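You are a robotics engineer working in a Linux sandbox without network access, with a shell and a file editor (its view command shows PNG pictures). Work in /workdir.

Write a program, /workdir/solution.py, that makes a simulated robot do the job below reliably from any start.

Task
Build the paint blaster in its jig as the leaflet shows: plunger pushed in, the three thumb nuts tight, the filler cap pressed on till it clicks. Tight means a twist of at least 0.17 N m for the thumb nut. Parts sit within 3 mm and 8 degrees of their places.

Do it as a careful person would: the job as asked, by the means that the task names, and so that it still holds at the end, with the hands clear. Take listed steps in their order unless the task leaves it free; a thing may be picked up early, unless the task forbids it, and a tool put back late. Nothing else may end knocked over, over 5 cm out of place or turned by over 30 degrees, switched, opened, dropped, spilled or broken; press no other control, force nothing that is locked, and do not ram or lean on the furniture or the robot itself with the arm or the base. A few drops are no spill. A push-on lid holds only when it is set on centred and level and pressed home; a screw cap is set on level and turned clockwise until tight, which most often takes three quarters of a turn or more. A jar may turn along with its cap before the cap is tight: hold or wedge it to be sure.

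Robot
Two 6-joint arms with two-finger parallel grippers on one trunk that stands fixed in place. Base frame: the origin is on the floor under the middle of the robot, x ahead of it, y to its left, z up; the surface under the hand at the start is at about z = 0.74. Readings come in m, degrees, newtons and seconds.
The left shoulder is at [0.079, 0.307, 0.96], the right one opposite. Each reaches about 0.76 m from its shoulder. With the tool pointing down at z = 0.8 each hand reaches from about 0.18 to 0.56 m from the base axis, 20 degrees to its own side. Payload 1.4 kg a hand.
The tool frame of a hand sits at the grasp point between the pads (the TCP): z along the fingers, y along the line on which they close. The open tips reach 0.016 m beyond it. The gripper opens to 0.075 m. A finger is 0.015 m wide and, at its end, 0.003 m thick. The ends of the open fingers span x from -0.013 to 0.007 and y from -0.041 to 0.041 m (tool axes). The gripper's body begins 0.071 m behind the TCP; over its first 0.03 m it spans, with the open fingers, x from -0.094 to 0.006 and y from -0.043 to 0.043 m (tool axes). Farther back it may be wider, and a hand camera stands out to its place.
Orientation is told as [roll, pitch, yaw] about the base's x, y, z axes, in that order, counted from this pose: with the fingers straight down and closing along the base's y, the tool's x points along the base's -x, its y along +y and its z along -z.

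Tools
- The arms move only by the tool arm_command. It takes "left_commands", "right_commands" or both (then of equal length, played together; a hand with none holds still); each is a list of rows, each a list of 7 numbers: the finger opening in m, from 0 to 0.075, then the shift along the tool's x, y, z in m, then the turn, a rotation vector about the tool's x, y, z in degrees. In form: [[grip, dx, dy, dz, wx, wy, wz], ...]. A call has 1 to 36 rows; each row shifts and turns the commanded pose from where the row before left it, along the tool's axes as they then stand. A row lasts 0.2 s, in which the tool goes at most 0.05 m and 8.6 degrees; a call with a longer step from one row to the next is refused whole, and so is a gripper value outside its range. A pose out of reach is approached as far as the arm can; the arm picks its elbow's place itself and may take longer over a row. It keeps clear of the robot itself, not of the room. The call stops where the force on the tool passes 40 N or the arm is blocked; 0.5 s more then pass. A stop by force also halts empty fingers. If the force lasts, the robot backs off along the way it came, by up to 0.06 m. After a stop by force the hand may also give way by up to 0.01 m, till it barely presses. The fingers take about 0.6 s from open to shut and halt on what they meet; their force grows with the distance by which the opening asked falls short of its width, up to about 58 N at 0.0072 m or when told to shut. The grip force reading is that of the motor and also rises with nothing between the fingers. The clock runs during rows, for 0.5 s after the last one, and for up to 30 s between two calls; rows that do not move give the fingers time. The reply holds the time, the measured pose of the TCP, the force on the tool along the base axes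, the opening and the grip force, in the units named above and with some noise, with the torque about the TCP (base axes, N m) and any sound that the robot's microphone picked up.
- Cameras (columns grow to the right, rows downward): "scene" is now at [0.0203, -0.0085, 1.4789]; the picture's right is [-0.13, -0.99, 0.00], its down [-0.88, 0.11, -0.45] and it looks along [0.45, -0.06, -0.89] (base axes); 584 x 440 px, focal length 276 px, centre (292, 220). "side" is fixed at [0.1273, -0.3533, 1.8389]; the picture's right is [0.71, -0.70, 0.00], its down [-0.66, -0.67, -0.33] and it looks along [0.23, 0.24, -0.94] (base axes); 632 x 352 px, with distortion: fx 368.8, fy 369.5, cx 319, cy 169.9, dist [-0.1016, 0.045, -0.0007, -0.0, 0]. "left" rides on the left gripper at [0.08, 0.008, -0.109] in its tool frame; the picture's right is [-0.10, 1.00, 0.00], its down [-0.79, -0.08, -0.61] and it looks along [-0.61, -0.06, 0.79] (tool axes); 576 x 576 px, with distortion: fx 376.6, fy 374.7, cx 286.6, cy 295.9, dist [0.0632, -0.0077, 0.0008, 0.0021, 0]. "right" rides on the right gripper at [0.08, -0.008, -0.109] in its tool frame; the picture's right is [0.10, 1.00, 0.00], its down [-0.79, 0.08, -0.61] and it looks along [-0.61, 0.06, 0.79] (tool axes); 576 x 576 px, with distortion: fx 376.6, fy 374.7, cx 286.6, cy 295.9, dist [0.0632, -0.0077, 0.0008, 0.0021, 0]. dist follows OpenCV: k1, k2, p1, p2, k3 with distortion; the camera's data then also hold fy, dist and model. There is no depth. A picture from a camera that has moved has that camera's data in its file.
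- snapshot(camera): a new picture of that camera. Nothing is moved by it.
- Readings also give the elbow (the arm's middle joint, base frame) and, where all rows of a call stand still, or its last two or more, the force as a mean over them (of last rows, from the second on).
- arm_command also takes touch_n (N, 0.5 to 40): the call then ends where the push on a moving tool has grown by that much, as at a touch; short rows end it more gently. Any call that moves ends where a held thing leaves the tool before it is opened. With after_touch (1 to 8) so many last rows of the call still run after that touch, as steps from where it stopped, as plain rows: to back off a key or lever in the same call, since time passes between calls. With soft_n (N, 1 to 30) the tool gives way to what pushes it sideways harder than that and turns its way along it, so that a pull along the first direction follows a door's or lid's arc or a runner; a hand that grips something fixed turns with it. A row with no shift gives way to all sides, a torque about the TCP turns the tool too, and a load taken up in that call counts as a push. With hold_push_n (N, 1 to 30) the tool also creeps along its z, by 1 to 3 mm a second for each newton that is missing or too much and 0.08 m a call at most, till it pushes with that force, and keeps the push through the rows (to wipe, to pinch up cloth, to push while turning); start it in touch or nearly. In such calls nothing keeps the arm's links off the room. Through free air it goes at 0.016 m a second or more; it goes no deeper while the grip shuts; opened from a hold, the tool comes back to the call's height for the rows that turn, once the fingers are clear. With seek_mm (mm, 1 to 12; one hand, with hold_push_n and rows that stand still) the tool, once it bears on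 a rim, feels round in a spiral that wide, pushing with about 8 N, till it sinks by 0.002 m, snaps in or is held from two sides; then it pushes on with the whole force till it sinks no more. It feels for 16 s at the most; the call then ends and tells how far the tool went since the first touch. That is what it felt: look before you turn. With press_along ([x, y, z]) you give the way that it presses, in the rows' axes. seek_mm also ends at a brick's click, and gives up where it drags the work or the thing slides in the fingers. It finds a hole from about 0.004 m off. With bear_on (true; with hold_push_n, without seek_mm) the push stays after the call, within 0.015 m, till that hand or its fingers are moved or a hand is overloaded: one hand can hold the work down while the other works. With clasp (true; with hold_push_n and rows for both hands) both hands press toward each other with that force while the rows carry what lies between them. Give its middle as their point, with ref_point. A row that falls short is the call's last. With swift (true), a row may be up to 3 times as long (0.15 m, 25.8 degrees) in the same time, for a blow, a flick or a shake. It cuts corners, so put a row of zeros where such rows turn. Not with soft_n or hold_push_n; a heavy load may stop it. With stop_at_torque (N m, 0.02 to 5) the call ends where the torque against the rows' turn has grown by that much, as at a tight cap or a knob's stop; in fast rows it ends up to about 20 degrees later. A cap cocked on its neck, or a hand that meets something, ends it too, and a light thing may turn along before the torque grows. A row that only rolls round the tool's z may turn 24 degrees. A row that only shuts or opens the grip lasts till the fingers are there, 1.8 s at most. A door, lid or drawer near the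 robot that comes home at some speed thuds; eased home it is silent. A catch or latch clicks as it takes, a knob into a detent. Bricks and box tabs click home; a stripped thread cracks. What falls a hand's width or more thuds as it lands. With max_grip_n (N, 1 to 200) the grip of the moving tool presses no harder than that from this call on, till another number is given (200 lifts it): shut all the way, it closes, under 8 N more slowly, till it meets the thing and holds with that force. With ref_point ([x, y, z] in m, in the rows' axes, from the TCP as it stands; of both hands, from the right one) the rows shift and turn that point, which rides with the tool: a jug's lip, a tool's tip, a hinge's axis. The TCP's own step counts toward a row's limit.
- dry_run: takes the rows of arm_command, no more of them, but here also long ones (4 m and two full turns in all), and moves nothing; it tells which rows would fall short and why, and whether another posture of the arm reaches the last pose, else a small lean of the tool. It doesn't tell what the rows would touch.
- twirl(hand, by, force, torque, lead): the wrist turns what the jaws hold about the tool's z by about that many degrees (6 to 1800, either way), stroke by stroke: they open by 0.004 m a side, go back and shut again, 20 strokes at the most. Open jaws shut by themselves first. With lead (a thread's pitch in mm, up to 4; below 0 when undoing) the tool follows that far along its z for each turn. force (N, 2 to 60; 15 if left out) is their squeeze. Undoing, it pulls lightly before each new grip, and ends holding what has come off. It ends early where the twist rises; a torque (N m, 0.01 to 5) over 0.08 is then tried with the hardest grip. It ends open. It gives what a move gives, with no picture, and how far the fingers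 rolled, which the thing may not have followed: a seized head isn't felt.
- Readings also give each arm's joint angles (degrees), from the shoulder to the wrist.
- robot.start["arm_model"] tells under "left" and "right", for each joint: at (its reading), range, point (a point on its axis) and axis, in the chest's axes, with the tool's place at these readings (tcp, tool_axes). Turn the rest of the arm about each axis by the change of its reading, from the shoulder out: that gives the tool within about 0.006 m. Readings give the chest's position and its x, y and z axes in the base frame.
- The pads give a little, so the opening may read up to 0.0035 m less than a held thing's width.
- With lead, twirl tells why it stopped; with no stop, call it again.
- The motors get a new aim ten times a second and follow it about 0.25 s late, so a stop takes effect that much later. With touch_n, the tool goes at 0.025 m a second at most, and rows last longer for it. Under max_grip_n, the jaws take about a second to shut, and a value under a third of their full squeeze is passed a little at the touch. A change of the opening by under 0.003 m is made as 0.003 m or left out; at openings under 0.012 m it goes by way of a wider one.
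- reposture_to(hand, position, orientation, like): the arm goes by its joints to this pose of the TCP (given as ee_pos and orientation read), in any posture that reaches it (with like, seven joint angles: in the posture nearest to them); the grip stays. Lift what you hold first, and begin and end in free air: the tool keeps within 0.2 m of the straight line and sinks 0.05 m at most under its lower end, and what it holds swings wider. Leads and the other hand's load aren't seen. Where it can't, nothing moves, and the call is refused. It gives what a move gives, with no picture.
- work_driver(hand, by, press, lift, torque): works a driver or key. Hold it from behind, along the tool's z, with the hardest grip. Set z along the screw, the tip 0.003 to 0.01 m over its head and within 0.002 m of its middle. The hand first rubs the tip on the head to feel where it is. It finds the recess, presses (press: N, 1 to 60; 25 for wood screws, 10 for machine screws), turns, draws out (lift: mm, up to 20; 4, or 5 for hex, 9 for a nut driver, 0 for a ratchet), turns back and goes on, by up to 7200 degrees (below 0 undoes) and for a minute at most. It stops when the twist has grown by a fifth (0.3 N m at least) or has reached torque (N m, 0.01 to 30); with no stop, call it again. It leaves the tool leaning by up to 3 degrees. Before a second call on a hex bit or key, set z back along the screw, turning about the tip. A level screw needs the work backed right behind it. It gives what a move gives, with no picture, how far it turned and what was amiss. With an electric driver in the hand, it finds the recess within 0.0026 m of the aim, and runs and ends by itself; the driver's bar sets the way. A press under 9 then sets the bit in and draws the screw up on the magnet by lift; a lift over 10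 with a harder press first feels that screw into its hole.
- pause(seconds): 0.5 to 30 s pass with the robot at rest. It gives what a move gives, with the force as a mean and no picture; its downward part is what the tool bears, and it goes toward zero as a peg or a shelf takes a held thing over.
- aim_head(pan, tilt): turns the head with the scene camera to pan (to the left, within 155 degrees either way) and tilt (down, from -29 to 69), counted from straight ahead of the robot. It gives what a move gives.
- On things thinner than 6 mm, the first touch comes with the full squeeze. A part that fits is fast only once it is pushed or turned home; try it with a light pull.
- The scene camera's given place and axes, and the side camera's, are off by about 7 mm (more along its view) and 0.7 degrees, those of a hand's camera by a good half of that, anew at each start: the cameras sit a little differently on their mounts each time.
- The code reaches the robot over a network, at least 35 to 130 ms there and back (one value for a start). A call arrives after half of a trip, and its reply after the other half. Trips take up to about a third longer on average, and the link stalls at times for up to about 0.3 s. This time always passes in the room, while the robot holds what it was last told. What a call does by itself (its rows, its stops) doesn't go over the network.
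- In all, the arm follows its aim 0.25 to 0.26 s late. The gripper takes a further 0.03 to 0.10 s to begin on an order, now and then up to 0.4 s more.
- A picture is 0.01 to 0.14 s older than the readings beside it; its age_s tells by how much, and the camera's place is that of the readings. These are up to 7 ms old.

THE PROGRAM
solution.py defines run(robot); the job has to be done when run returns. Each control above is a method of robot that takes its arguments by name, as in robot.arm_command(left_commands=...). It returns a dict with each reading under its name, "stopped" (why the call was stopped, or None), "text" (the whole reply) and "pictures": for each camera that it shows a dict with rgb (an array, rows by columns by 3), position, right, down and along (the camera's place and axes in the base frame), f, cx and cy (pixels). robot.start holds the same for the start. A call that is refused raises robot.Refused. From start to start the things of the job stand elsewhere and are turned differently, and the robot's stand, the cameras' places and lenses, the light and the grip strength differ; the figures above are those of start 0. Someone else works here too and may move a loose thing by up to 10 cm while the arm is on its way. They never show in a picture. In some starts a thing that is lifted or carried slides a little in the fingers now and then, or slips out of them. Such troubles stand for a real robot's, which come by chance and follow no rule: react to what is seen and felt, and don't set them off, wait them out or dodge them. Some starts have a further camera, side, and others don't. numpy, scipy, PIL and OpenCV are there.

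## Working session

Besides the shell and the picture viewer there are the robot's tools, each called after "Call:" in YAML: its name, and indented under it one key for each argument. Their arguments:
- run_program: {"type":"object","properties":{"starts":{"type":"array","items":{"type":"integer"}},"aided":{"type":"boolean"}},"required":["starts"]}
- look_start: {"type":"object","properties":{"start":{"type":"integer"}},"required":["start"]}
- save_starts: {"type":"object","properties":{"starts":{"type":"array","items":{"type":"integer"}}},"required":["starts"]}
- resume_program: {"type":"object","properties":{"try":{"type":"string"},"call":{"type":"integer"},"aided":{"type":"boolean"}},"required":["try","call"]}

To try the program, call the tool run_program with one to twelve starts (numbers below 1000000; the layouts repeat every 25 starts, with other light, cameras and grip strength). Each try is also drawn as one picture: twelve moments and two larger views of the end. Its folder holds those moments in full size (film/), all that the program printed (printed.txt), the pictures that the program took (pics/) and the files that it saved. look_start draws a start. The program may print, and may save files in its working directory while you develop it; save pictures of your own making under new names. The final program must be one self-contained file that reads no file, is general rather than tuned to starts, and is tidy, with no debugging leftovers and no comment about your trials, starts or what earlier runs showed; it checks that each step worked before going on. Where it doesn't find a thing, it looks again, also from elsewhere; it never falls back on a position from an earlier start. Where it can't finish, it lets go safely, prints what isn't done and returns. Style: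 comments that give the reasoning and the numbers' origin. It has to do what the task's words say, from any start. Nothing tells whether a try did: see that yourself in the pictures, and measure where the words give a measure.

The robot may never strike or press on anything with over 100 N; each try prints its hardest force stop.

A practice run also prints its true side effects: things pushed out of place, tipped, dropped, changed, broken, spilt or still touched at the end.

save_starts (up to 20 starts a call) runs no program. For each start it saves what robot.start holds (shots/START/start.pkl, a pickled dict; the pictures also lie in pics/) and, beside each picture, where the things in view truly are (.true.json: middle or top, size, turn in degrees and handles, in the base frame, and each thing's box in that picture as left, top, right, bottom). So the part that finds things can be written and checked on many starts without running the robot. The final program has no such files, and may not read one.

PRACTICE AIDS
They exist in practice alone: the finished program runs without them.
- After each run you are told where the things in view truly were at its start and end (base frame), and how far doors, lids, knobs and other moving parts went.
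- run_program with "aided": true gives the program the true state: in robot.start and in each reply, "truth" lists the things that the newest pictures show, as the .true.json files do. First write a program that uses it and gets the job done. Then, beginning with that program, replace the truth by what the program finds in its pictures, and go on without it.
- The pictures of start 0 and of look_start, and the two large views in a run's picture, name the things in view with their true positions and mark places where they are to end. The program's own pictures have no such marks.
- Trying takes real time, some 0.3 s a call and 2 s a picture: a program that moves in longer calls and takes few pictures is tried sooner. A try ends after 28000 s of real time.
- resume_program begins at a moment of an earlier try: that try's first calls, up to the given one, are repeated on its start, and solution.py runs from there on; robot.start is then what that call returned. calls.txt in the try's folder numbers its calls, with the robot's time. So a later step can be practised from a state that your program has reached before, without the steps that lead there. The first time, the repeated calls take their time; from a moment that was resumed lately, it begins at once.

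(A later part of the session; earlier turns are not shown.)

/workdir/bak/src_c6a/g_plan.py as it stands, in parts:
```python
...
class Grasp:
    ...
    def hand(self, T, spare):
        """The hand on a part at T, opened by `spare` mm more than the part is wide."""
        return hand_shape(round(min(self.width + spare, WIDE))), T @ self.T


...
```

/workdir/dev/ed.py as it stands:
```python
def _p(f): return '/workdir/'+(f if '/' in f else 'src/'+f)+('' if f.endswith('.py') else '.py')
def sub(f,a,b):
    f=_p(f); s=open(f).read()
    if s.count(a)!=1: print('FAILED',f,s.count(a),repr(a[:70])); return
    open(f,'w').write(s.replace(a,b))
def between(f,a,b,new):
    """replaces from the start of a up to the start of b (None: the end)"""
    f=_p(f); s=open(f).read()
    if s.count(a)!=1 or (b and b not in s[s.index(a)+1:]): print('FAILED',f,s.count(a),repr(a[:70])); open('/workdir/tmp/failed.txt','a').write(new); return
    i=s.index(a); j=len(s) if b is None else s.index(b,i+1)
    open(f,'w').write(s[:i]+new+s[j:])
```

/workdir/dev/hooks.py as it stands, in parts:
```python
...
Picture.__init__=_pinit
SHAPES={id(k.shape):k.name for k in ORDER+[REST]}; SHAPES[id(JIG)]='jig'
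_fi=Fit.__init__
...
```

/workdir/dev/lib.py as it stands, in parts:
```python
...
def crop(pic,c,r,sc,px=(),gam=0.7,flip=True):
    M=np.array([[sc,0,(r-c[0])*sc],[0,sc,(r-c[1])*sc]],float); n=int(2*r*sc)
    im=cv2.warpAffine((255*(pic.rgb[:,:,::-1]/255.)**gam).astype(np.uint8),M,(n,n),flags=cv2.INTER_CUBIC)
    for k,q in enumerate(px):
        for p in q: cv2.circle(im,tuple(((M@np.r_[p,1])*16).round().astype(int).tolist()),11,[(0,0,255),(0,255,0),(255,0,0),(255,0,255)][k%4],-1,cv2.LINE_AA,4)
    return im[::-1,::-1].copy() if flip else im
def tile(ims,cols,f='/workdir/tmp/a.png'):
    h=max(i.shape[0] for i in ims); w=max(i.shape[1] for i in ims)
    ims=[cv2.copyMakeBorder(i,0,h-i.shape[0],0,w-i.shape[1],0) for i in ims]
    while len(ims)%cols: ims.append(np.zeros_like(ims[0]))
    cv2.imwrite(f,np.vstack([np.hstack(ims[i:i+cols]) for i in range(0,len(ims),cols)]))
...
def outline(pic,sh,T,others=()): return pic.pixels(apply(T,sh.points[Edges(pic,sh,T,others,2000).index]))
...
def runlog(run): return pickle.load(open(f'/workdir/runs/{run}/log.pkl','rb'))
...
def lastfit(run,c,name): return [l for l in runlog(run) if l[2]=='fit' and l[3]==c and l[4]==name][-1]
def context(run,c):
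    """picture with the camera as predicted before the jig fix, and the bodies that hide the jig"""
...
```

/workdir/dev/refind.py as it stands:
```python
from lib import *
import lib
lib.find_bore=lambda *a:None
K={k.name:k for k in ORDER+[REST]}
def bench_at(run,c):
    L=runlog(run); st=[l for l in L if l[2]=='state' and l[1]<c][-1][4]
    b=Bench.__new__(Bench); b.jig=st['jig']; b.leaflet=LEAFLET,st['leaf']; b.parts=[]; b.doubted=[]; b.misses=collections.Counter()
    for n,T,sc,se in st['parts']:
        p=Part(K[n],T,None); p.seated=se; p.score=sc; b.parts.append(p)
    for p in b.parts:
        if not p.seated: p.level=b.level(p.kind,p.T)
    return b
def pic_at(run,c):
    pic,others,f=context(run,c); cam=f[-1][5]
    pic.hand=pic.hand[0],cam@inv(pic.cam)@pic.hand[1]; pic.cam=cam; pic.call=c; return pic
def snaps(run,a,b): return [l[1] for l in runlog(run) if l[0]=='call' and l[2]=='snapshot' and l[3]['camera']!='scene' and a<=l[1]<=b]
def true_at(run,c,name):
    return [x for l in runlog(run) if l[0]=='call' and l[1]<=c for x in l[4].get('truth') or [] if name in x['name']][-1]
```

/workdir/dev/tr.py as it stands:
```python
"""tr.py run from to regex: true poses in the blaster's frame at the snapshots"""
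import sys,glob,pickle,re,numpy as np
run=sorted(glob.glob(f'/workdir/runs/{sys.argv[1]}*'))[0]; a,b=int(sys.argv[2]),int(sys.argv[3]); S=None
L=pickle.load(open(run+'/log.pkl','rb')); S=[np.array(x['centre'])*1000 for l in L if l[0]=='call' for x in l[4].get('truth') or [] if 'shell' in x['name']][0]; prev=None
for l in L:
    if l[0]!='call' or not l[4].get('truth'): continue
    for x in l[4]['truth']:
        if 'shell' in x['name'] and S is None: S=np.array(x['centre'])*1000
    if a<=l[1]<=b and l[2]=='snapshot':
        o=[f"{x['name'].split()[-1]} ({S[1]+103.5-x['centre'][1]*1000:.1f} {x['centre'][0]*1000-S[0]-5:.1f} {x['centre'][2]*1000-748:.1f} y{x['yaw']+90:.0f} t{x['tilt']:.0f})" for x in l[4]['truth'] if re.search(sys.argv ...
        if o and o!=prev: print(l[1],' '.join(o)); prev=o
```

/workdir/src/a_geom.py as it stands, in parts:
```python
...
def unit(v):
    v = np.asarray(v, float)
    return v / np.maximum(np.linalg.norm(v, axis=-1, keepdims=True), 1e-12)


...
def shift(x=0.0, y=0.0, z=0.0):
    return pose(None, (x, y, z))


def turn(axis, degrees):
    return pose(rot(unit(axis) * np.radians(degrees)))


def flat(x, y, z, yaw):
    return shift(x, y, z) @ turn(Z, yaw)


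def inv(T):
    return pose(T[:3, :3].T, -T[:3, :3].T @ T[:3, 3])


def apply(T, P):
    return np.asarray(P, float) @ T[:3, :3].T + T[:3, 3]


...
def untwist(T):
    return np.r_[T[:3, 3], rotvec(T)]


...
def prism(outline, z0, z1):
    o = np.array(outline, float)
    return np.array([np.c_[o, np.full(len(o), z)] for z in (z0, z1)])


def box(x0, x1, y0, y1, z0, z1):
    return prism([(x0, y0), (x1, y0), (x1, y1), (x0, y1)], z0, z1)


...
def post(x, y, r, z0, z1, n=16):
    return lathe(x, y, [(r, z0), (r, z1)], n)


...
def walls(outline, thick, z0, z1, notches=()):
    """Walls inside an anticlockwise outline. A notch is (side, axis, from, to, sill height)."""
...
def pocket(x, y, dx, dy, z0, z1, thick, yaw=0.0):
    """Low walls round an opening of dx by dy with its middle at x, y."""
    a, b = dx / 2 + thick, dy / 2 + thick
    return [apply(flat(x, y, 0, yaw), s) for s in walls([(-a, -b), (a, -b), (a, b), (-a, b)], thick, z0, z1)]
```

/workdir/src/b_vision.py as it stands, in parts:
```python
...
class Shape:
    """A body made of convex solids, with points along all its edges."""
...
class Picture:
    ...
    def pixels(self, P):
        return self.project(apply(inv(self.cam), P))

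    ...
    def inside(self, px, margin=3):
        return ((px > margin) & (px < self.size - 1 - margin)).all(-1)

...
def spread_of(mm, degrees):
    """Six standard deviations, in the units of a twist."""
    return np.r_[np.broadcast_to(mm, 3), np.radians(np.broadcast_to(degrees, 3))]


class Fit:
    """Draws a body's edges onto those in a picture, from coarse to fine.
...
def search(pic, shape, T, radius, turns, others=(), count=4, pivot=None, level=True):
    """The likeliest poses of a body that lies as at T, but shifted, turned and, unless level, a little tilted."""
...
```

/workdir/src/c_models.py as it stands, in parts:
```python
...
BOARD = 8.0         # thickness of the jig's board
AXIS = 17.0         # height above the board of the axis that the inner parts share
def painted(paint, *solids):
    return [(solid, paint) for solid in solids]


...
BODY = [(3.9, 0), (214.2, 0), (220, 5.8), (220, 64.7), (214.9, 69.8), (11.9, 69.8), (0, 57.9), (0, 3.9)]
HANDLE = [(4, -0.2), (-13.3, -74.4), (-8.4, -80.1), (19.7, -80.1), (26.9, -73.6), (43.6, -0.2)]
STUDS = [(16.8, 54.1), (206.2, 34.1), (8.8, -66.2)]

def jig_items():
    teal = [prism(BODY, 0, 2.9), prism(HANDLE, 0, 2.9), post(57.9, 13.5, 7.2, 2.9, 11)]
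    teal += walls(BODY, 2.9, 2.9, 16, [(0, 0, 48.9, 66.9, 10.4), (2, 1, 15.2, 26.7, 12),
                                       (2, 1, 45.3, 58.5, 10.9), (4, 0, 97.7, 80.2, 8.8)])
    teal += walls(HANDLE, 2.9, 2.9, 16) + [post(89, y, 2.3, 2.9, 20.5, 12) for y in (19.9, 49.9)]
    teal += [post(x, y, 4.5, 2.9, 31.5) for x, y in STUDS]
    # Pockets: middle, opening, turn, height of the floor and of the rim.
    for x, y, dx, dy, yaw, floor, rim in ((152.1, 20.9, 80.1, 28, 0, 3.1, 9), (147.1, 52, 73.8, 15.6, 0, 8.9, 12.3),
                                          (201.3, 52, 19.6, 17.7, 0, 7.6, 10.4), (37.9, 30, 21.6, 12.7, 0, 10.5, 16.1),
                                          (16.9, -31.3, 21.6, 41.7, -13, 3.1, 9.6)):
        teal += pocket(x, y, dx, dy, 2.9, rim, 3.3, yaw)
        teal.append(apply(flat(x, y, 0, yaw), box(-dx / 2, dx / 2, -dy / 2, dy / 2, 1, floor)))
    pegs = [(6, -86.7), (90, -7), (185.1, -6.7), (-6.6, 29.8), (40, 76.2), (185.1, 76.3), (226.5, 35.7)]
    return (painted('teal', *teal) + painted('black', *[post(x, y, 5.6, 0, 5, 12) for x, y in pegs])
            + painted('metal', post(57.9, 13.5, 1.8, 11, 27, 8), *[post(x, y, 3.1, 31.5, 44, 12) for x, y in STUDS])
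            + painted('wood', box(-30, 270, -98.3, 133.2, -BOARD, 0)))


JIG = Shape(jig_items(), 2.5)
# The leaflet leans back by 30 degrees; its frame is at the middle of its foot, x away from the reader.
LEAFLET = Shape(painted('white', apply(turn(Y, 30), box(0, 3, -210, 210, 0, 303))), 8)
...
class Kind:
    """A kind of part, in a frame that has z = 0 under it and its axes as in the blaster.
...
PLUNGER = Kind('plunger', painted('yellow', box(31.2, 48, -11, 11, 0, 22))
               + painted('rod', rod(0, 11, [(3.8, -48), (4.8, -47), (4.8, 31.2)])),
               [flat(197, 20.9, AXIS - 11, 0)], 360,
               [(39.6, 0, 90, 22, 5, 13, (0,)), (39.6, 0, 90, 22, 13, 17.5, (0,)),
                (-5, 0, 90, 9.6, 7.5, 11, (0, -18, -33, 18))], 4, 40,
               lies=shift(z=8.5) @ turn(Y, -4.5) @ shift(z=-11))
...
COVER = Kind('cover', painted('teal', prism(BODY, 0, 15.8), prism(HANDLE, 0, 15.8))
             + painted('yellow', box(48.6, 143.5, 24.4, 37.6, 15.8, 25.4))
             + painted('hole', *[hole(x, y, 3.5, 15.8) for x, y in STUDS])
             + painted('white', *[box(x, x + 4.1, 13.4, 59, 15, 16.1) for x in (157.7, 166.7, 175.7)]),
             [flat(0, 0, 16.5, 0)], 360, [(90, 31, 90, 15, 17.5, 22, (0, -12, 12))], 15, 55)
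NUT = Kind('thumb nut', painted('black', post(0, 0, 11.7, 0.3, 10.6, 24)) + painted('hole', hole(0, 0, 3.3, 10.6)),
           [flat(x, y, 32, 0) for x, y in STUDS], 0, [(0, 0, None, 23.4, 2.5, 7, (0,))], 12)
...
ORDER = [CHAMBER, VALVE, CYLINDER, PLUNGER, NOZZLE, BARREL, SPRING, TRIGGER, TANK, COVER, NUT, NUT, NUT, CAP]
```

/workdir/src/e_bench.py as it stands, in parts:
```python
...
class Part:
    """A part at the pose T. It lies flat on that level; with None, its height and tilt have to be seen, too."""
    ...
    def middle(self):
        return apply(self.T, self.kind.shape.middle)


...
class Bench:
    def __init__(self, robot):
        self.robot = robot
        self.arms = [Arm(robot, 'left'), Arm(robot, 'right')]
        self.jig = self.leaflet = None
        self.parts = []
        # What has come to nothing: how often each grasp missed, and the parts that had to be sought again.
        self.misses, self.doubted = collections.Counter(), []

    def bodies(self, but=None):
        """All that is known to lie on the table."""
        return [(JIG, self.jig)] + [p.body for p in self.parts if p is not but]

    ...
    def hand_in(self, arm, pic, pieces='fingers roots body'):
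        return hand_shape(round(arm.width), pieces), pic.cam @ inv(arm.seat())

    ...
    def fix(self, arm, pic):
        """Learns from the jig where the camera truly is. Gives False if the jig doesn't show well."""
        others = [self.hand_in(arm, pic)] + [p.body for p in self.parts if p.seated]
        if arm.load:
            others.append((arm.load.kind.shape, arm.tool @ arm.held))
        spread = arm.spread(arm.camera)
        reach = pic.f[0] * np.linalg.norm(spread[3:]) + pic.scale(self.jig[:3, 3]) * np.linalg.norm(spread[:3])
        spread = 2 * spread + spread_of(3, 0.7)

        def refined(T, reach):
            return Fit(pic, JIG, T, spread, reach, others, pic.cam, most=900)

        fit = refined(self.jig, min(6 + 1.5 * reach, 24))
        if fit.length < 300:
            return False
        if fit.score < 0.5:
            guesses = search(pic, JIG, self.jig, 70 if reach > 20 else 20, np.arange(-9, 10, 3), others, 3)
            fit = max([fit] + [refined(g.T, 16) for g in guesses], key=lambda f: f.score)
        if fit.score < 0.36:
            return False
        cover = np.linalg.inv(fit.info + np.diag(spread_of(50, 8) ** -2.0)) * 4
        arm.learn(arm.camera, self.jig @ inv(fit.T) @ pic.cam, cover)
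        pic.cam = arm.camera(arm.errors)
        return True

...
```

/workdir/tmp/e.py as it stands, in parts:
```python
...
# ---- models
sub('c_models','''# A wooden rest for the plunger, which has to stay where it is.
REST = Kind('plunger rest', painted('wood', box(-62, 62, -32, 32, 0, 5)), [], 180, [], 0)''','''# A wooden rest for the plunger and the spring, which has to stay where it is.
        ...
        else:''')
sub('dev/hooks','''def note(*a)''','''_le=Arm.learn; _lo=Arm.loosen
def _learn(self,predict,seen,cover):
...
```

View /workdir/tmp/leaf2.png

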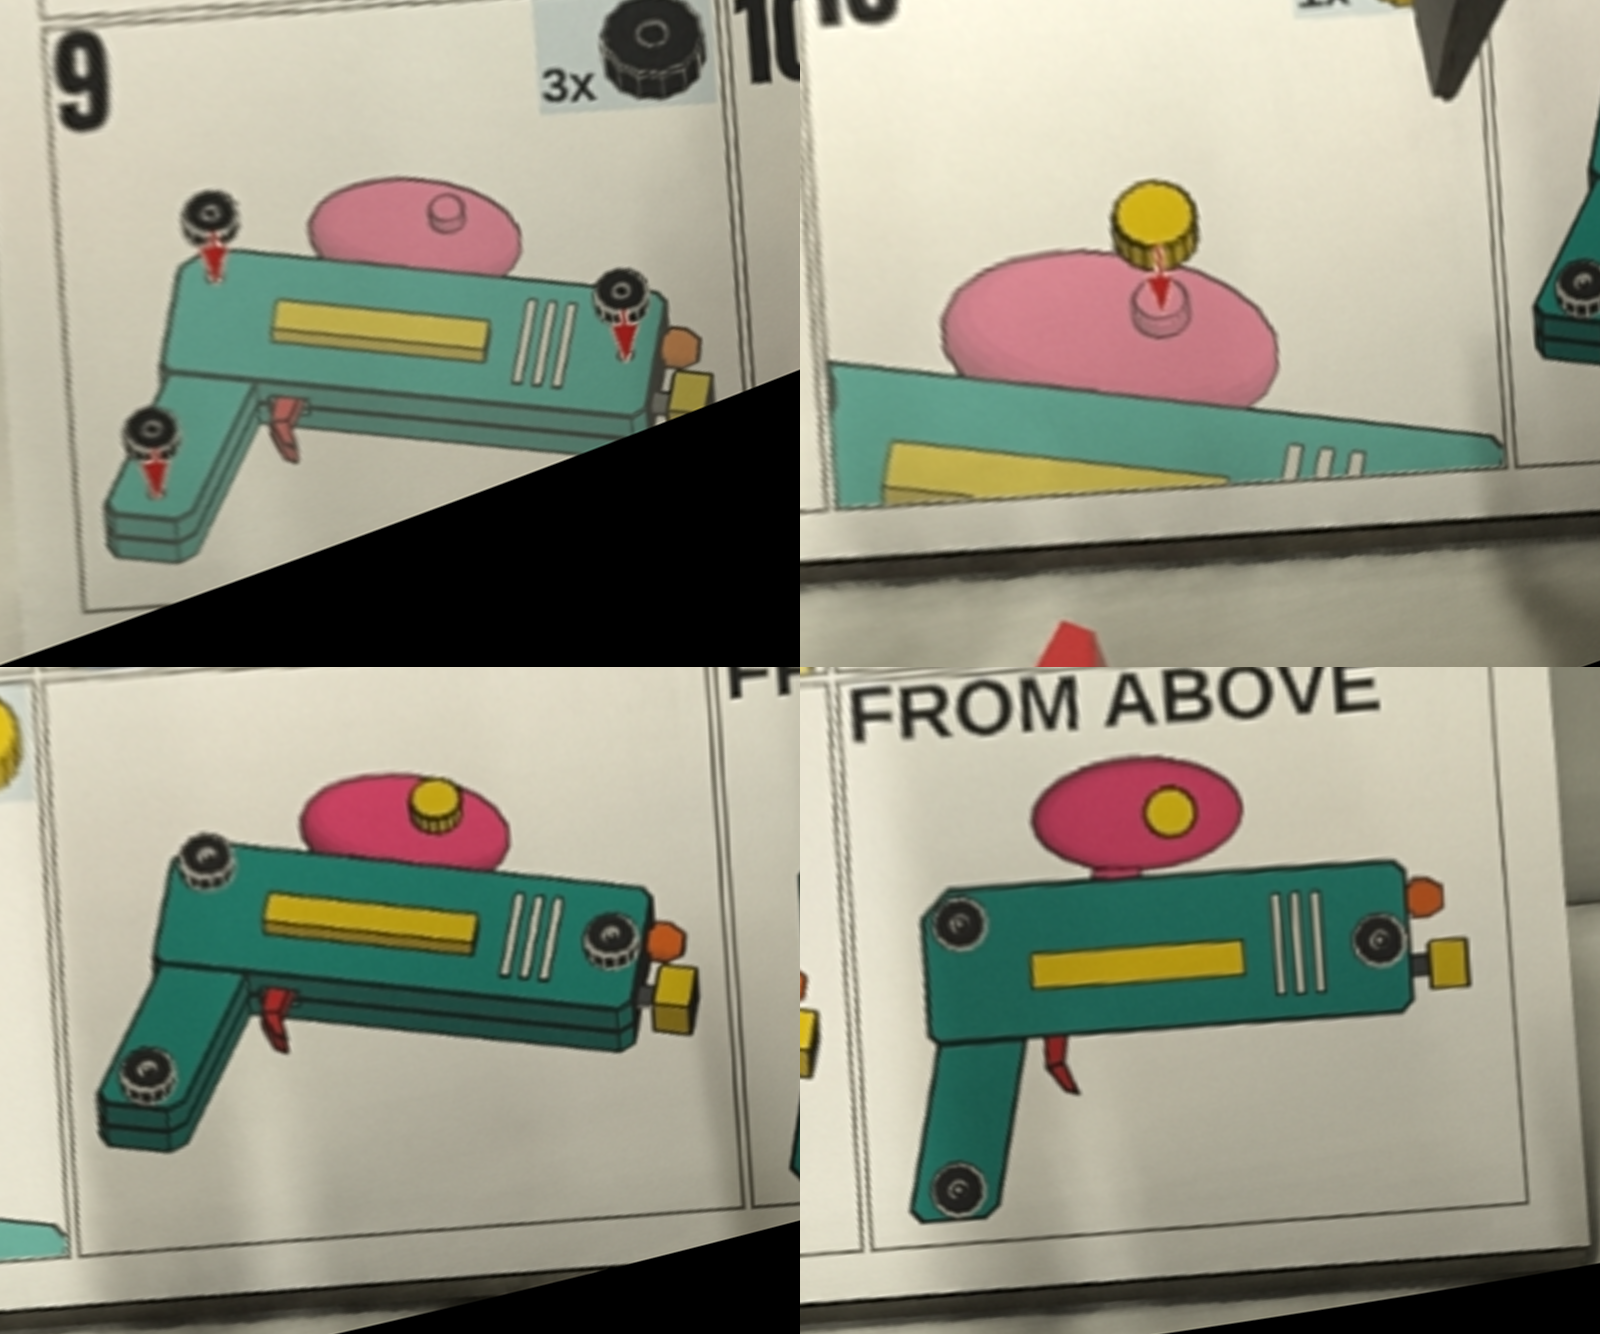

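```bash
cd /workdir/dev; ./R <<'E'
from ed import *
between('c_models','def jig_items():','# The leaflet leans back','''def jig_items(teal):
    """The board with its pegs, and the shell of these solids with its studs."""
    pegs = [(6, -86.7), (90, -7), (185.1, -6.7), (-6.6, 29.8), (40, 76.2), (185.1, 76.3), (226.5, 35.7)]
    return (painted('teal', *teal) + painted('black', *[post(x, y, 5.6, 0, 5, 12) for x, y in pegs])
            + painted('metal', *[post(x, y, 3.1, 31.5, 44, 12) for x, y in STUDS])
            + painted('wood', box(-30, 270, -98.3, 133.2, -BOARD, 0)))


def shell_solids():
    solids = [prism(BODY, 0, 2.9), prism(HANDLE, 0, 2.9), post(57.9, 13.5, 7.2, 2.9, 11)]
    solids += walls(BODY, 2.9, 2.9, 16, [(0, 0, 48.9, 66.9, 10.4), (2, 1, 15.2, 26.7, 12),
                                         (2, 1, 45.3, 58.5, 10.9), (4, 0, 97.7, 80.2, 8.8)])
    solids += walls(HANDLE, 2.9, 2.9, 16) + [post(89, y, 2.3, 2.9, 20.5, 12) for y in (19.9, 49.9)]
    solids += [post(x, y, 4.5, 2.9, 31.5) for x, y in STUDS]
    # Pockets: middle, opening, turn, height of the floor and of the rim.
    for x, y, dx, dy, yaw, floor, rim in ((152.1, 20.9, 80.1, 28, 0, 3.1, 9), (147.1, 52, 73.8, 15.6, 0, 8.9, 12.3),
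                                          (201.3, 52, 19.6, 17.7, 0, 7.6, 10.4), (37.9, 30, 21.6, 12.7, 0, 10.5, 16.1),
                                          (16.9, -31.3, 21.6, 41.7, -13, 3.1, 9.6)):
        solids += pocket(x, y, dx, dy, 2.9, rim, 3.3, yaw)
        solids.append(apply(flat(x, y, 0, yaw), box(-dx / 2, dx / 2, -dy / 2, dy / 2, 1, floor)))
    return solids


JIG = Shape(jig_items(shell_solids()) + painted('metal', post(57.9, 13.5, 1.8, 11, 27, 8)), 2.5)
''')
sub('c_models','''NUT = Kind(''','''# Once the cover hides the shell's inside, the cameras go by this model of the two.
SHUT = Shape(jig_items([prism(BODY, 0, 32.3), prism(HANDLE, 0, 32.3)])
             + [(apply(COVER.seats[0], solid), paint) for solid, paint in COVER.shape.items[2:]], 2.5)
NUT = Kind(''')
sub('c_models','[flat(197, 20.9, AXIS - 11, 0)]','[flat(197.7, 20.9, AXIS - 11, 0)]')
sub('e_bench','''        self.jig = self.leaflet = None
''','''        self.jig = self.leaflet = None
        self.landmark = JIG
''')
sub('e_bench','''        others = [self.hand_in(arm, pic)] + [p.body for p in self.parts if p.seated]
''','''        others = [self.hand_in(arm, pic)]
        others += [p.body for p in self.parts if p.seated and (p.kind is not COVER or self.landmark is JIG)]
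''')
sub('e_bench','return Fit(pic, JIG, T, spread, reach, others, pic.cam, most=900)','return Fit(pic, self.landmark, T, spread, reach, others, pic.cam, most=900)')
sub('e_bench','search(pic, JIG, self.jig, 70','search(pic, self.landmark, self.jig, 70')
sub('dev/hooks',"SHAPES[id(JIG)]='jig'","SHAPES[id(JIG)]=SHAPES[id(SHUT)]='jig'")
E
./R <<'E'
from refind import *
def refix(run,c,model,held=None):
    pic,others,f=context(run,c); b=bench_at(run,c)
    o=[pic.hand]+[p.body for p in b.parts if p.seated and (p.kind is not COVER or model is JIG)]+others[1+sum(p.seated for p in b.parts):][:1 if held else 0]
    fit=Fit(pic,model,b.jig,spread_of(6,1.2),16,o,pic.cam,most=900)
    return pic,b,fit
ims=[]
for c in (427,429,431,433):
    pic,b,fit=refix('026_start116',c,SHUT,True)
    nut=lastfit('026_start116',c,'thumb nut'); N=pic.cam@inv(nut[5])@nut[7]
    print(c,round(fit.score,2),round(fit.length),apply(inv(fit.T)@N,(0,0,5.3)))
    ims.append(crop(pic,pic.size/2,288,0.55,[outline(pic,SHUT,fit.T)[::2]]))
for run,cs in (('026_start106',(441,443)),('026_start109',(533,535))):
    for c in cs:
        pic,b,fit=refix(run,c,SHUT); print(c,round(fit.score,2),round(fit.length),round(refix(run,c,JIG)[2].score,2))
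        ims.append(crop(pic,pic.size/2,288,0.55,[outline(pic,SHUT,fit.T)[::2]]))
tile(ims,4)
E
```

```text
427 0.57 1125 [ 12.52 -71.51  66.13]
429 0.55 1010 [ 10.98 -69.01  51.56]
431 0.56 1004 [  7.9  -68.45  52.27]
433 0.56 1011 [  2.08 -67.49  51.72]
441 0.68 1728 0.59
443 0.69 1629 0.52
533 0.66 1670 0.58
535 0.66 1631 0.46
```

View /workdir/tmp/a.png

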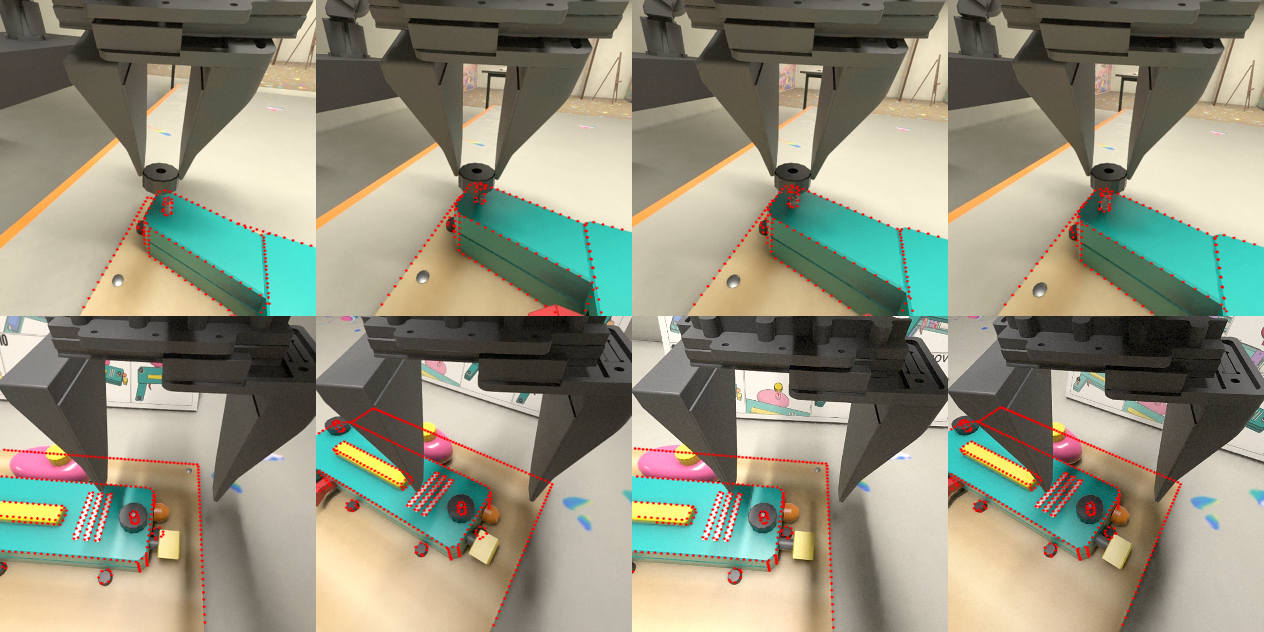

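```bash
cd /workdir/dev; cat > pl.py <<'E'
from refind import *
def cases():
    out=[]
    for run in sorted(glob.glob('/workdir/runs/026*')):
        run=run.split('/')[-1]; L=runlog(run)
        for l in L:
            if l[2]=='say' and l[3].startswith('RESULT plunger'):
                c=snaps(run,0,l[1])[-1]; pic,others,f=context(run,c); b=bench_at(run,c)
                shut=any(p.kind is COVER and p.seated for p in b.parts)
                b.parts=[p for p in b.parts if p.seated and p.kind is not PLUNGER]
                o=[pic.hand]+[p.body for p in b.parts if p.kind is not COVER]
                fit=Fit(pic,SHUT if shut else JIG,b.jig,spread_of(6,1.2),16,o,pic.cam,most=900)
                cam=b.jig@inv(fit.T)@pic.cam; pic.hand=pic.hand[0],cam@inv(pic.cam)@pic.hand[1]; pic.cam=cam
                t=true_at(run,c,'blaster plunger'); S=true_at(run,c,'cover' if shut else 'shell')
                out.append((run[-3:],c,pic,b,(S['centre'][1]-t['centre'][1])*1000+103.5))
    return out
E
./R <<'E'
from pl import *
C=cases()
knobw=Shape(painted('metal', box(31.2, 48, -11, 11, 0, 22))+PLUNGER.shape.items[1:],1.5)
knobo=Shape(PLUNGER.shape.items[:1],1.0)
errs=[]
for run,c,pic,b,x in C:
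    T=b.jig@flat(197.7,20.9,6,0); middle=T@shift(*PLUNGER.patch); o=[]; sc=[]
    for sh,sp in ((PLUNGER.shape,spread_of((4,.8,.5),(3,.5,1))),(PLUNGER.shape,spread_of((4,.4,.3),(1,.3,.5))),(knobw,spread_of((4,.8,.5),(3,.5,1))),(knobo,spread_of((4,.5,.3),(1,.3,.5)))):
        fs=[Fit(pic,sh,middle@turn(X,r)@inv(middle)@T,sp,16,[pic.hand]+b.bodies(),middle) for r in (0,15,-15)]
        f=max(fs,key=lambda f:f.score); o.append(untwist(inv(middle)@f.T@inv(T)@middle)[0]+197.7-x); sc.append((round(f.score,2),fs.index(f)))
    errs.append(o); print(run,c,round(x,1),np.array(o),[(float(a),k) for a,k in sc],unit(apply(inv(middle),pic.cam[:3,3])))
print(np.mean(errs,0),np.std(errs,0))
E
```

```text
104 176 198.5 [ 0.67  0.67 -0.54  0.68] [(0.5, 1), (0.44, 1), (0.55, 1), (0.31, 1)] [ 0.   -0.31  0.95]
104 178 198.5 [-1.32 -1.36 -0.61 -1.39] [(0.54, 1), (0.53, 1), (0.6, 1), (0.44, 1)] [ 0.12 -0.29  0.95]
106 147 196.5 [ 0.49  0.49 -0.67  0.48] [(0.53, 1), (0.52, 1), (0.47, 0), (0.47, 1)] [-0.01 -0.32  0.95]
106 441 198.5 [ 0.73  0.73 -9.32  0.72] [(0.35, 1), (0.32, 1), (0.35, 1), (0.34, 1)] [-0.02 -0.33  0.95]
106 443 198.5 [-0.92 -1.08 -0.17 -1.17] [(0.34, 0), (0.33, 1), (0.43, 1), (0.37, 1)] [ 0.12 -0.29  0.95]
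109 179 198.5 [-0.88 -0.89 -8.63 -0.9 ] [(0.58, 0), (0.58, 1), (0.48, 1), (0.55, 1)] [-0.01 -0.32  0.95]
109 181 198.5 [-0.45 -0.43  0.05 -0.49] [(0.59, 1), (0.6, 1), (0.57, 1), (0.54, 1)] [ 0.13 -0.29  0.95]
109 533 203.5 [ -0.17  -0.16 -18.39  -0.17] [(0.47, 0), (0.48, 1), (0.4, 2), (0.54, 1)] [-0.03 -0.31  0.95]
109 535 203.5 [-1.23 -1.26 -0.35 -1.28] [(0.35, 1), (0.36, 1), (0.39, 1), (0.37, 1)] [ 0.12 -0.28  0.95]
110 152 196.5 [ 0.28  0.22 -5.86  0.19] [(0.56, 1), (0.5, 1), (0.31, 1), (0.61, 1)] [ 0.   -0.57  0.82]
110 483 194.5 [ 1.27  1.28 -0.02  1.29] [(0.33, 1), (0.25, 1), (0.42, 1), (0.29, 1)] [-0.01 -0.31  0.95]
110 485 194.5 [-0.36 -0.49  0.26 -0.48] [(0.42, 1), (0.42, 1), (0.39, 1), (0.46, 1)] [ 0.13 -0.29  0.95]
111 154 197.5 [ 1.29  1.28 -0.08  1.27] [(0.48, 1), (0.47, 1), (0.56, 1), (0.32, 1)] [-0.   -0.32  0.95]
111 156 197.5 [-0.94 -0.92 -0.08 -0.99] [(0.49, 0), (0.48, 1), (0.56, 1), (0.4, 1)] [ 0.13 -0.29  0.95]
115 168 198.5 [ 0.95  0.89 -0.36  0.91] [(0.5, 0), (0.47, 0), (0.59, 1), (0.37, 0)] [-0.01 -0.31  0.95]
115 170 198.5 [-0.85 -0.82 -0.25 -0.84] [(0.65, 1), (0.63, 1), (0.62, 1), (0.53, 1)] [ 0.12 -0.3   0.95]
115 184 196.5 [ 1.23  1.23 -0.03  1.23] [(0.48, 0), (0.46, 1), (0.66, 1), (0.34, 1)] [-0.01 -0.31  0.95]
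115 186 196.5 [-0.55 -0.59 -0.03 -0.64] [(0.65, 0), (0.62, 1), (0.7, 1), (0.54, 1)] [ 0.12 -0.3   0.95]
116 165 198.5 [ 0.26  0.29 -3.69  0.24] [(0.48, 0), (0.47, 1), (0.3, 1), (0.65, 1)] [-0.18 -0.24  0.95]
116 167 198.5 [-0.36 -0.34 -0.32 -0.37] [(0.49, 0), (0.48, 1), (0.4, 1), (0.53, 1)] [ 0.27 -0.14  0.95]
117 151 196.5 [0.97 0.98 0.45 0.98] [(0.54, 0), (0.51, 1), (0.32, 0), (0.56, 1)] [-0.21 -0.24  0.95]
117 494 198.5 [ -0.75  -0.69 -19.24  -0.67] [(0.63, 0), (0.56, 1), (0.37, 2), (0.53, 1)] [-0.24 -0.25  0.94]
[-0.03 -0.04 -3.09 -0.06] [0.85 0.86 5.68 0.87]
```

```bash
cd /workdir/dev; ./R <<'E'
from refind import *
res=collections.defaultdict(list)
for run in sorted(glob.glob('/workdir/runs/026*')):
    run=run.split('/')[-1]; L=runlog(run)
    for l in L:
        if l[2]=='say' and l[3].startswith('RESULT') and 'plunger' not in l[3]:
            name=[n for n in K if l[3].startswith('RESULT '+n)][0]; w=l[3][len('RESULT '+name):].split()
            res[name,'here'].append(f'{w[0][1:]}/{w[1][1:] if w[1][0]=="0" else w[1]}')
            c=snaps(run,0,l[1])[-1]; pic=pic_at(run,c); b=bench_at(run,c); b.parts=[p for p in b.parts if p.seated]
            q=Part(K[name],b.jig@K[name].seats[0],None); b.parts.append(q)
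            for k in ORDER[ORDER.index(K[name])+1:10][:2]:
                q=Part(k,b.jig@k.seats[0],None); b.parts.append(q)
                if pic.inside(pic.pixels(q.middle)):
                    f=Fit(pic,k.shape,q.T,spread_of((3,3,.3),(2,2,4)),11,[pic.hand]+b.bodies(but=q),q.T@shift(*k.shape.middle))
                    res[k.name,'gone'].append(round(float(f.score),2))
                b.parts.remove(q)
for k in ORDER[:10]:
    print(k.name,'here',*sorted(res[k.name,'here'])); print('     gone',sorted(res[k.name,'gone'])[-6:])
E
grep -h -c . /dev/null; for r in 104 106 109 110 111 115 116 117; do ./P 026_start$r 0 9999 "TIGHT|press|nudge" | grep -v "^[0-9]* press [0-9]* .*\] *$" | cut -c1-90 | tr '\n' ';' | cut -c1-420; echo; done
```

```text
air chamber here .34/.87 .35/.87 .35/.91 .37/.93 .40/.86 .49/.89 .65/.85 .65/.88
     gone []
valve block here .40/.87 .40/.94 .44/.93 .53/.96 .54/.92 .56/.95 .59/.97 .60/.97
     gone [0.09, 0.1, 0.1, 0.1, 0.11, 0.15]
pump cylinder here .30/.98 .38/.96 .39/.94 .39/.98 .39/1.00 .40/.97 .45/1.00 .47/.99
     gone [0.24, 0.25, 0.26, 0.29, 0.33, 0.36]
plunger here
     gone [0.15, 0.17, 0.19, 0.2, 0.3, 0.35]
nozzle here .54/.91 .60/.86 .61/.91 .63/.91 .65/.88
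     gone [0.18, 0.19, 0.31, 0.31, 0.34, 0.41]
barrel here .52/.94 .53/.79 .54/.82 .57/.93 .60/.79
     gone [0.21, 0.28, 0.32, 0.37, 0.41]
spring here .61/.78 .68/.80 .72/.78 .74/.73 .75/.71
     gone [0.0, 0.0, 0.0, 0.0, 0.0]
trigger here .68/.89 .69/.89 .69/.92 .70/.89 .75/.91
     gone [0.1, 0.26, 0.3, 0.31, 0.31, 0.32]
tank here .48/.95 .54/.93 .58/.93 .65/.95 .65/.96 .65/.98
     gone [0.01, 0.02, 0.02, 0.02, 0.02, 0.02]
cover here .52/.75 .57/.81 .61/.83 .64/.77 .66/.89
     gone [0.09, 0.19, 0.22, 0.23, 0.24, 0.31]
0
99 nudge pump cylinder (0, 0, -50) 47.93 44.33;

328 TIGHT 18 36;372 TIGHT 18 36;414 TIGHT 18 36;435 press 24 [-6.5 1.9 -7.3 0.5 1.5 -0.2] [ 2.5  1.7 21.2] snap;

120 nudge plunger (180, 100, 25) 26.92 36.00;397 TIGHT 18 36;461 TIGHT 16 56;507 TIGHT 18 36;527 press 12 [2.4 -1.3 -4.6 -0.7 -1.2 -0.1] [ 1.3  0.6 10.5] snap;

357 TIGHT 18 36;402 TIGHT 18 36;455 TIGHT 18 36;477 press 18 [-3 2.6 -4.1 0.6 0.7 -0.1] [ 4.1  1.7 17.4] snap;

202 nudge plunger (30, 100, 25) 13.84 36.00;253 nudge plunger (30, 100, 25) 13.91 36.00;


369 TIGHT 18 38;413 TIGHT 18 36;

344 TIGHT 18 38;399 TIGHT 17 56;466 TIGHT 17 42;487 press 12 [-6.8 0.8 -0.3 0.2 1.1 0.6] [-3.7  0.1 10.3] snap;
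```

```bash
cd /workdir/dev; cat nuts.py; python nuts.py 026_start109 | cut -c1-700; python nuts.py 026_start117 | cut -c1-700
```

```text
"""nuts.py run...: twist (and offset) per stroke"""
import sys,glob,pickle,re,numpy as np
for r in sys.argv[1:]:
  for run in sorted(glob.glob(f'/workdir/runs/{r}*')):
    o=[]; C={}
    for l in pickle.load(open(run+'/log.pkl','rb')):
        if l[0]=='call': C=l
        if l[2]=='say' and l[3].startswith('nut '):
            v=np.array([float(x) for x in re.findall(r'-?\d+\.?\d*(?:e-?\d+)?',l[3])])
            sw=C[3].get('swift'); g=C[3].get('max_grip_n')
            o.append((f'|g{g:.0f} ' if g and o and g!=last else '')+('' if sw else '.')+f'{v[11]*100:.0f}'+(f'({np.hypot(v[0],v[1]):.0f})' if np.hypot(v[0],v[1])>2.5 else ''))
            last=g or last
        if l[2]=='say' and (l[3].startswith('TIGHT') or l[3].startswith('AGAIN')) and o: print(run[-8:],l[3][:30],' '.join(o)); o=[]
    if o: print(run[-8:],'END',' '.join(o))
start109 TIGHT 18 36 -0 5 4 -2 9 -3 3 2 -0 7 7 -3 3 -1 1 -2 5 -2(17) |g36 2 .17 .43 .18 .42 .27(3)
start109 TIGHT 16 56 8 13(3) 11 -1 3 5 4(3) 3(3) 8(3) 3(4) 5(4) 6 -1 2(3) 4(4) 9(4) |g36 2 .5 .3 .7 .8 .9(3) .6(3) .5(3) .5 -1(7) .20(6) .16(7) |g38 5(7) .14(9) |g40 -8(6) .11(9) |g42 5(7) .5(10) |g45 -8(9) .11(11) |g48 -11(10) .19(11) |g52 1(7) .14(10) |g56 0(9) .19(10) -6(6) .18(6) .26(6) .35(5) .39(6)
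start109 TIGHT 18 36 6 1(4) -5 -7 -0(5) 1(6) 3 2 -1 7 4(4) -4 0 2 -0(4) 5 1 0(19) |g36 3(3) .8 .33 .13 .15 .16(3) .40(3) .5 .28
start117 TIGHT 18 38 1 0(4) -1(3) 4(5) 4(4) 2 6(4) 3(3) 6(3) 5(3) 3(4) -1(3) -0(3) 5(3) 3 4 16(3) -1(22) |g36 1(4) .27(5) .21(8) -4(3) .30(5) .6(8) |g38 -0(3) .41(4)
start117 TIGHT 17 56 -2 4 3(3) 7 0(3) 6(3) 1 -3(3) -2(3) 4 2 6(3) 10(3) 4 1(3) 4(4) 27 |g36 2(5) .5(9) 7(4) .12(7) |g38 1(7) .9(9) |g40 2(4) .14(7) |g42 4(4) .7(7) |g45 -0(4) .15(7) |g48 5(5) .30(6) |g52 3(7) .27(6) |g56 -7(5) .42(4)
start117 TIGHT 17 42 -2(3) 2(3) -2(3) 8 6(3) 9 3(4) 2(3) 7(3) -4 5(3) -2(4) 7(3) 2 -4(3) 2(3) 37(4) |g36 4 .21 .-1 .24(3) .13(6) 3 .20(3) .10(6) |g38 -3 .32(3) .18(6) |g40 -5 .17(3) .16(6) |g42 9 .31(3)
```

```bash
cd /workdir/dev; ./P 026_start109 398 462 | cut -c1-130 | awk 'NR<=16 || NR>26'; python tr.py 026_start109 410 415 "nut|cover"
```

```text
400 PLAN thumb nut right 0 23.40 True
402 take thumb nut 22 0.66 [-1.3 -1.5 1.1 0 0.1 0.3]
404 take thumb nut 0 0.67 [0.2 0.7 0.7 0 0.1 1.7]
405 touched 0.06
406 at [1.1 -0.2 0.8 0.1 0.1 -0.2]
407 width 23.80 23.40
409 held 0.52 [0.1 -0.1 0.3 0 0 -0] 0.53 [0.4 0 1.2 0 -0.9 -0] 23.80 False
411 held 0.41 [0 0.3 0.6 0 0 0] 0.48 [0.9 0.1 2.9 0 -2.6 -0.1] 23.80 True
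413 held 0.44 [0 0.4 0.4 0 0 -0] 0.50 [0.7 0.4 1.9 0 -1.5 -0.1] 23.80 True
413 off [0.9 1.3 -4.4 0.3 -0.2 -0.1]
415 nut [-1.4 0.8 1 0.1 0.2 -59.2] [ 3.1 -0.4  0.2] [-0.04  0.1   0.08] 23.80
416 nut [-2.2 2.2 1 0.2 0.4 -59.1] [ 2.4  1.2 -0.8] [-0.11  0.18  0.13] 23.80
417 nut [-1.5 0.6 0.8 -0.1 0.4 -59.4] [ 0.  -1.   0.2] [0.12 0.02 0.11] 23.80
418 nut [-0.4 0.2 0.6 0 0.3 -59.6] [2.  0.4 3.5] [-0.02  0.09 -0.01] 23.80
419 nut [-1.7 1.4 0.9 0 0.3 -59.3] [ 1.5 -0.6 -1.2] [-0.02  0.15  0.03] 23.40
420 nut [0.3 -2.1 0.9 -0.3 0.3 -59.2] [1.1 0.  2.7] [ 0.04 -0.17  0.05] 23.40
431 nut [-1.4 0 1.4 -0.3 0.4 59.9] [1.6 0.3 0.6] [ 0.07 -0.03  0.02] 23.40
432 nut [-2 0.8 1.2 -0.3 0.6 45.7] [-1.4 -0.9  0.3] [-0.03  0.16  0.05] 23.40
433 nut [-1.5 0.5 1.3 -0.3 0.5 30.7] [ 0.6 -0.7  2.4] [0.19 0.07 0.03] 23.40
434 nut [-1.8 1.6 1.4 -0.3 0.5 15.7] [ 3.6 -0.4  1.2] [0.06 0.21 0.07] 23.40
435 nut [-1.5 1 1.1 -0.2 0.3 1] [ 2.5 -0.4  1.7] [0.08 0.18 0.08] 23.40
436 nut [-2.1 1.6 1.1 -0.2 0.3 -14.1] [-1.9 -1.   1.2] [-0.05 -0.    0.09] 23.40
437 nut [-2 1.8 0.7 -0.2 0.3 -29.3] [-1.1 -1.   1.4] [0.05 0.12 0.06] 23.40
438 nut [-1.8 2.5 1 -0.1 0.3 -44.2] [ 2.7 -1.4  2.8] [0.15 0.19 0.05] 23.40
439 nut [-1.5 1.7 0.7 -0.2 0.2 -59.2] [-0.7  0.4  0.7] [ 0.01 -0.04  0.05] 23.40
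440 nut [3.5 6.1 1.1 0.1 -1.3 60] [0.5 1.1 1.9] [ 0.03  0.37 -0.01] 23.10
441 nut [3.7 5 1 0.3 -1.1 47.1] [-0.1 -0.1 -0.2] [0.19 0.23 0.2 ] 23.40
442 nut [6.1 4.1 1.7 0.4 -1.5 32] [ 3.6  0.8 -0.6] [0.01 0.15 0.16] 23.40
443 nut [3 6 2.4 0.2 -1 60.1] [0.7 1.  2. ] [0.06 0.1  0.05] 23.40
444 nut [6.6 6.8 2.6 0.2 -1.5 46.1] [-0.4  0.   2.1] [0.01 0.08 0.14] 22.70
445 nut [3 5.5 1.1 0.4 -0.7 59.9] [-1.5 -0.2 -0.4] [ 0.03  0.02 -0.08] 23.40
446 nut [5.9 6.5 1.4 0.3 -1.5 46.3] [3.2 0.2 2.2] [0.12 0.14 0.11] 22.70
447 nut [3.2 5.8 1.2 0.2 -1.1 60.1] [0.4 1.2 1.5] [0.08 0.13 0.05] 23.40
448 nut [6.4 7.9 1.8 0.2 -1.9 46.1] [6.5 0.4 0.7] [0.18 0.37 0.05] 22.40
449 nut [4.7 7.3 1.2 0 -1.5 59.9] [1.1 0.5 2.5] [-0.01  0.14 -0.08] 22.70
450 nut [7.5 7.7 1.6 0.4 -1.8 46.4] [1.2 0.  1.6] [0.04 0.08 0.11] 21.00
451 nut [5.2 8.2 1.6 0.2 -1.8 59.7] [4.4 1.6 0.3] [ 0.04  0.23 -0.11] 22.40
452 nut [7.4 8.1 1.6 0.4 -2 46.5] [-0.5 -0.4  0.7] [0.09 0.05 0.19] 21.00
453 nut [3.5 6.5 1.4 0.2 -0.9 60] [-2.   0.3  0.5] [-0.06 -0.18  0.01] 23.10
454 nut [7.5 7.3 1.8 0.3 -1.7 46.2] [1.8 0.7 1.3] [0.05 0.19 0.14] 21.30
455 nut [4.1 7.5 1.5 0.3 -1.5 60.1] [-0.5  0.4  2.1] [0.1  0.08 0.  ] 23.10
456 nut [6.7 7.8 1.7 0.2 -1.8 46.7] [ 1.  -0.1 -0.3] [0.09 0.11 0.19] 21.00
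457 nut [2.4 5.6 1.1 0.4 -1 60.1] [2.4 1.  1.6] [ 0.13  0.23 -0.06] 23.10
458 nut [3.3 4.6 1.2 0.3 -0.9 47.1] [ 0.7 -1.  -0.3] [0.24 0.23 0.18] 23.10
459 nut [4.7 3.3 1.6 0.1 -1 32.4] [ 2.4 -1.  -0.9] [0.23 0.18 0.26] 23.10
460 nut [4.9 2.4 1.2 0 -1 18] [-1.1 -2.6  1.8] [0.32 0.13 0.35] 23.10
461 nut [6 1.1 1.5 0 -1.7 3.3] [5.  0.1 0.3] [0.19 0.37 0.39] 23.10
461 TIGHT 16 56
411 cover (103.5 -4.0 31.0 y0 t0) nut (203.5 35.0 74.0 y181 t0) nut (478.5 -149.0 -3.0 y154 t0) nut (16.5 55.0 40.0 y-38 t0)
413 cover (103.5 -4.0 31.0 y0 t0) nut (205.5 33.0 49.0 y180 t0) nut (478.5 -149.0 -3.0 y154 t0) nut (16.5 55.0 40.0 y-38 t0)
```

```bash
cd /workdir/dev; ./R <<'E'
from lib import *
L=runlog('026_start109')
for l in L:
    if l[0]=='call' and l[1] in (431,439,440,441,443,445):
        print(l[1],{k:v for k,v in l[3].items() if 'commands' not in k},round(l[4]['time_s'],1),l[4]['right_ee_pos'],l[4]['right_joint angles'],l[4]['right_finger_force'])
        if l[1] in (440,443): print((np.array(l[3]['right_commands'])*[1e3,1e3,1e3,1e3,1,1,1]).round(1).tolist())
    if l[2]=='move' and l[1] in (431,439,440,441,443,445): print('   miss',l[6]-l[7],'way',l[5])
print([l for l in L if l[0]=='call' and l[1]==440][0][4]['text'][:900])
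E
```

```text
431 {'swift': True, 'max_grip_n': 36} 994.5 [0.4109, -0.1848, 0.7975] [21.3, 37.8, 0.0, 96.9, 44.0, 87.9, -37.0] 35.0
   miss [-0.21 -0.05  0.1  -0.4   0.32  0.32] way [ 1. -1.  1. -1.  1.  1.]
439 {} 1012.1 [0.4131, -0.1812, 0.8004] [11.1, 34.0, 0.0, 103.5, 41.2, 87.5, 71.8] 34.9
   miss [-0.34 -0.14  0.14 -0.23  0.01 -0.5 ] way [-1. -1.  1. -1.  1. -1.]
440 {'swift': True, 'max_grip_n': 36} 1016.7 [0.4155, -0.179, 0.7974] [21.6, 37.6, 0.0, 96.8, 42.6, 87.3, -36.8] 34.9
[[0.0, 2.3, -0.5, 0.4, 0.2, 0.1, -0.8], [37.8, 0.0, 0.0, 0.0, 0.0, 0.0, 0.0], [37.8, -3.2, -1.9, 2.1, 0.2, 0.4, -5.2], [37.8, 2.9, 0.0, 1.3, 0.4, -0.5, -15.9], [37.8, 0.2, -0.6, 0.8, -0.0, 0.0, -19.0], [37.8, 1.4, 1.0, 0.5, -0.6, 0.4, -19.0], [37.8, 0.3, -0.4, 0.7, -0.1, 0.1, -19.0], [37.8, -3.5, 0.1, -4.6, 0.1, -1.2, -19.0], [37.8, 0.1, -0.1, 0.3, -0.1, 0.0, -15.2], [37.8, 0.0, -0.1, 0.1, -0.1, -0.0, -7.6], [37.8, 0.0, 0.0, 0.0, 0.0, 0.0, 0.0], [0.0, 0.0, 0.0, 0.0, 0.0, 0.0, 0.0], [0.0, 0.0, 0.0, 0.0, 0.0, 0.0, 0.0], [0.0, 0.0, 0.0, 0.0, 0.0, 0.0, 0.0], [0.0, 3.8, -1.3, 2.3, -0.1, 0.7, 0.6]]
   miss [-0.52  0.11  0.05  1.09 -0.23  0.48] way [ 1. -1.  1. -1.  1.  1.]
441 {} 1018.8 [0.4156, -0.18, 0.7975] [20.3, 38.7, 0.0, 95.0, 43.6, 87.2, -25.2] 35.9
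   miss [-0.5   0.12  0.01  0.92 -0.38 -1.58] way [-1.  1. -1.  1. -1. -1.]
443 {'swift': True, 'max_grip_n': 38} 1024.4 [0.4151, -0.1791, 0.7986] [21.6, 37.6, 0.0, 96.7, 43.0, 87.2, -36.9] 34.6
[[0.0, -6.9, 0.6, -0.5, 0.0, -1.5, -2.1], [37.8, 0.0, 0.0, 0.0, 0.0, 0.0, 0.0], [37.8, 10.0, 1.4, 3.6, 0.0, 2.5, -3.0], [37.8, -5.4, 0.6, -5.4, -0.1, -1.6, -17.0], [37.8, 0.0, -0.1, 0.1, -0.1, -0.0, -8.5], [37.8, 0.0, 0.0, 0.0, 0.0, 0.0, 0.0], [0.0, 0.0, 0.0, 0.0, 0.0, 0.0, 0.0], [0.0, 0.0, 0.0, 0.0, 0.0, 0.0, 0.0], [0.0, 0.0, 0.0, 0.0, 0.0, 0.0, 0.0], [0.0, 3.8, -1.3, 2.3, -0.1, 0.7, 0.6]]
   miss [-0.51  0.09  0.38  0.5  -0.27  0.46] way [ 1. -1.  1. -1.  1.  1.]
445 {'swift': True, 'max_grip_n': 40} 1029.7 [0.4152, -0.1796, 0.7973] [21.4, 38.0, 0.0, 96.3, 43.4, 87.0, -36.9] 36.1
   miss [-0.34 -0.38  0.82  0.13 -0.47  0.47] way [ 1. -1.  1. -1.  1.  1.]
time_s: 1016.7
left_ee_pos: [0.2383, 0.4544, 0.9811]
left_orientation: [-3.1, 0.1, 45.9]
left_force: [0.5, 0.7, -0.5]
left_moment: [-0.02, 0.03, 0.0]
left_gripper_width: 0.0199
left_finger_force: 0.1
left_joint angles: [-43.6, 1.6, 0.0, 102.8, 75.6, 86.9, 2.3]
left_elbow: [0.08, 0.3191, 1.2239]
right_ee_pos: [0.4155, -0.179, 0.7974]
right_orientation: [0.4, -4.0, 58.5]
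right_force: [0.5, 1.1, 1.9]
right_moment: [0.04, 0.36, -0.01]
right_gripper_width: 0.0231
right_finger_force: 34.9
right_joint angles: [21.6, 37.6, 0.0, 96.8, 42.6, 87.3, -36.8]
right_elbow: [0.228, -0.2329, 1.169]
right joints allow a turn about the tool's z of: [160.0, -80.0]
chest position: [-0.0001, -0.0, 0.9598]
chest axes: [[1.0, 0.0, 0.0], [0.0, 1.0, 0.0], [0.0, 0.0, 1.0]]
head pan, tilt: [-11.9, 64.2]
```

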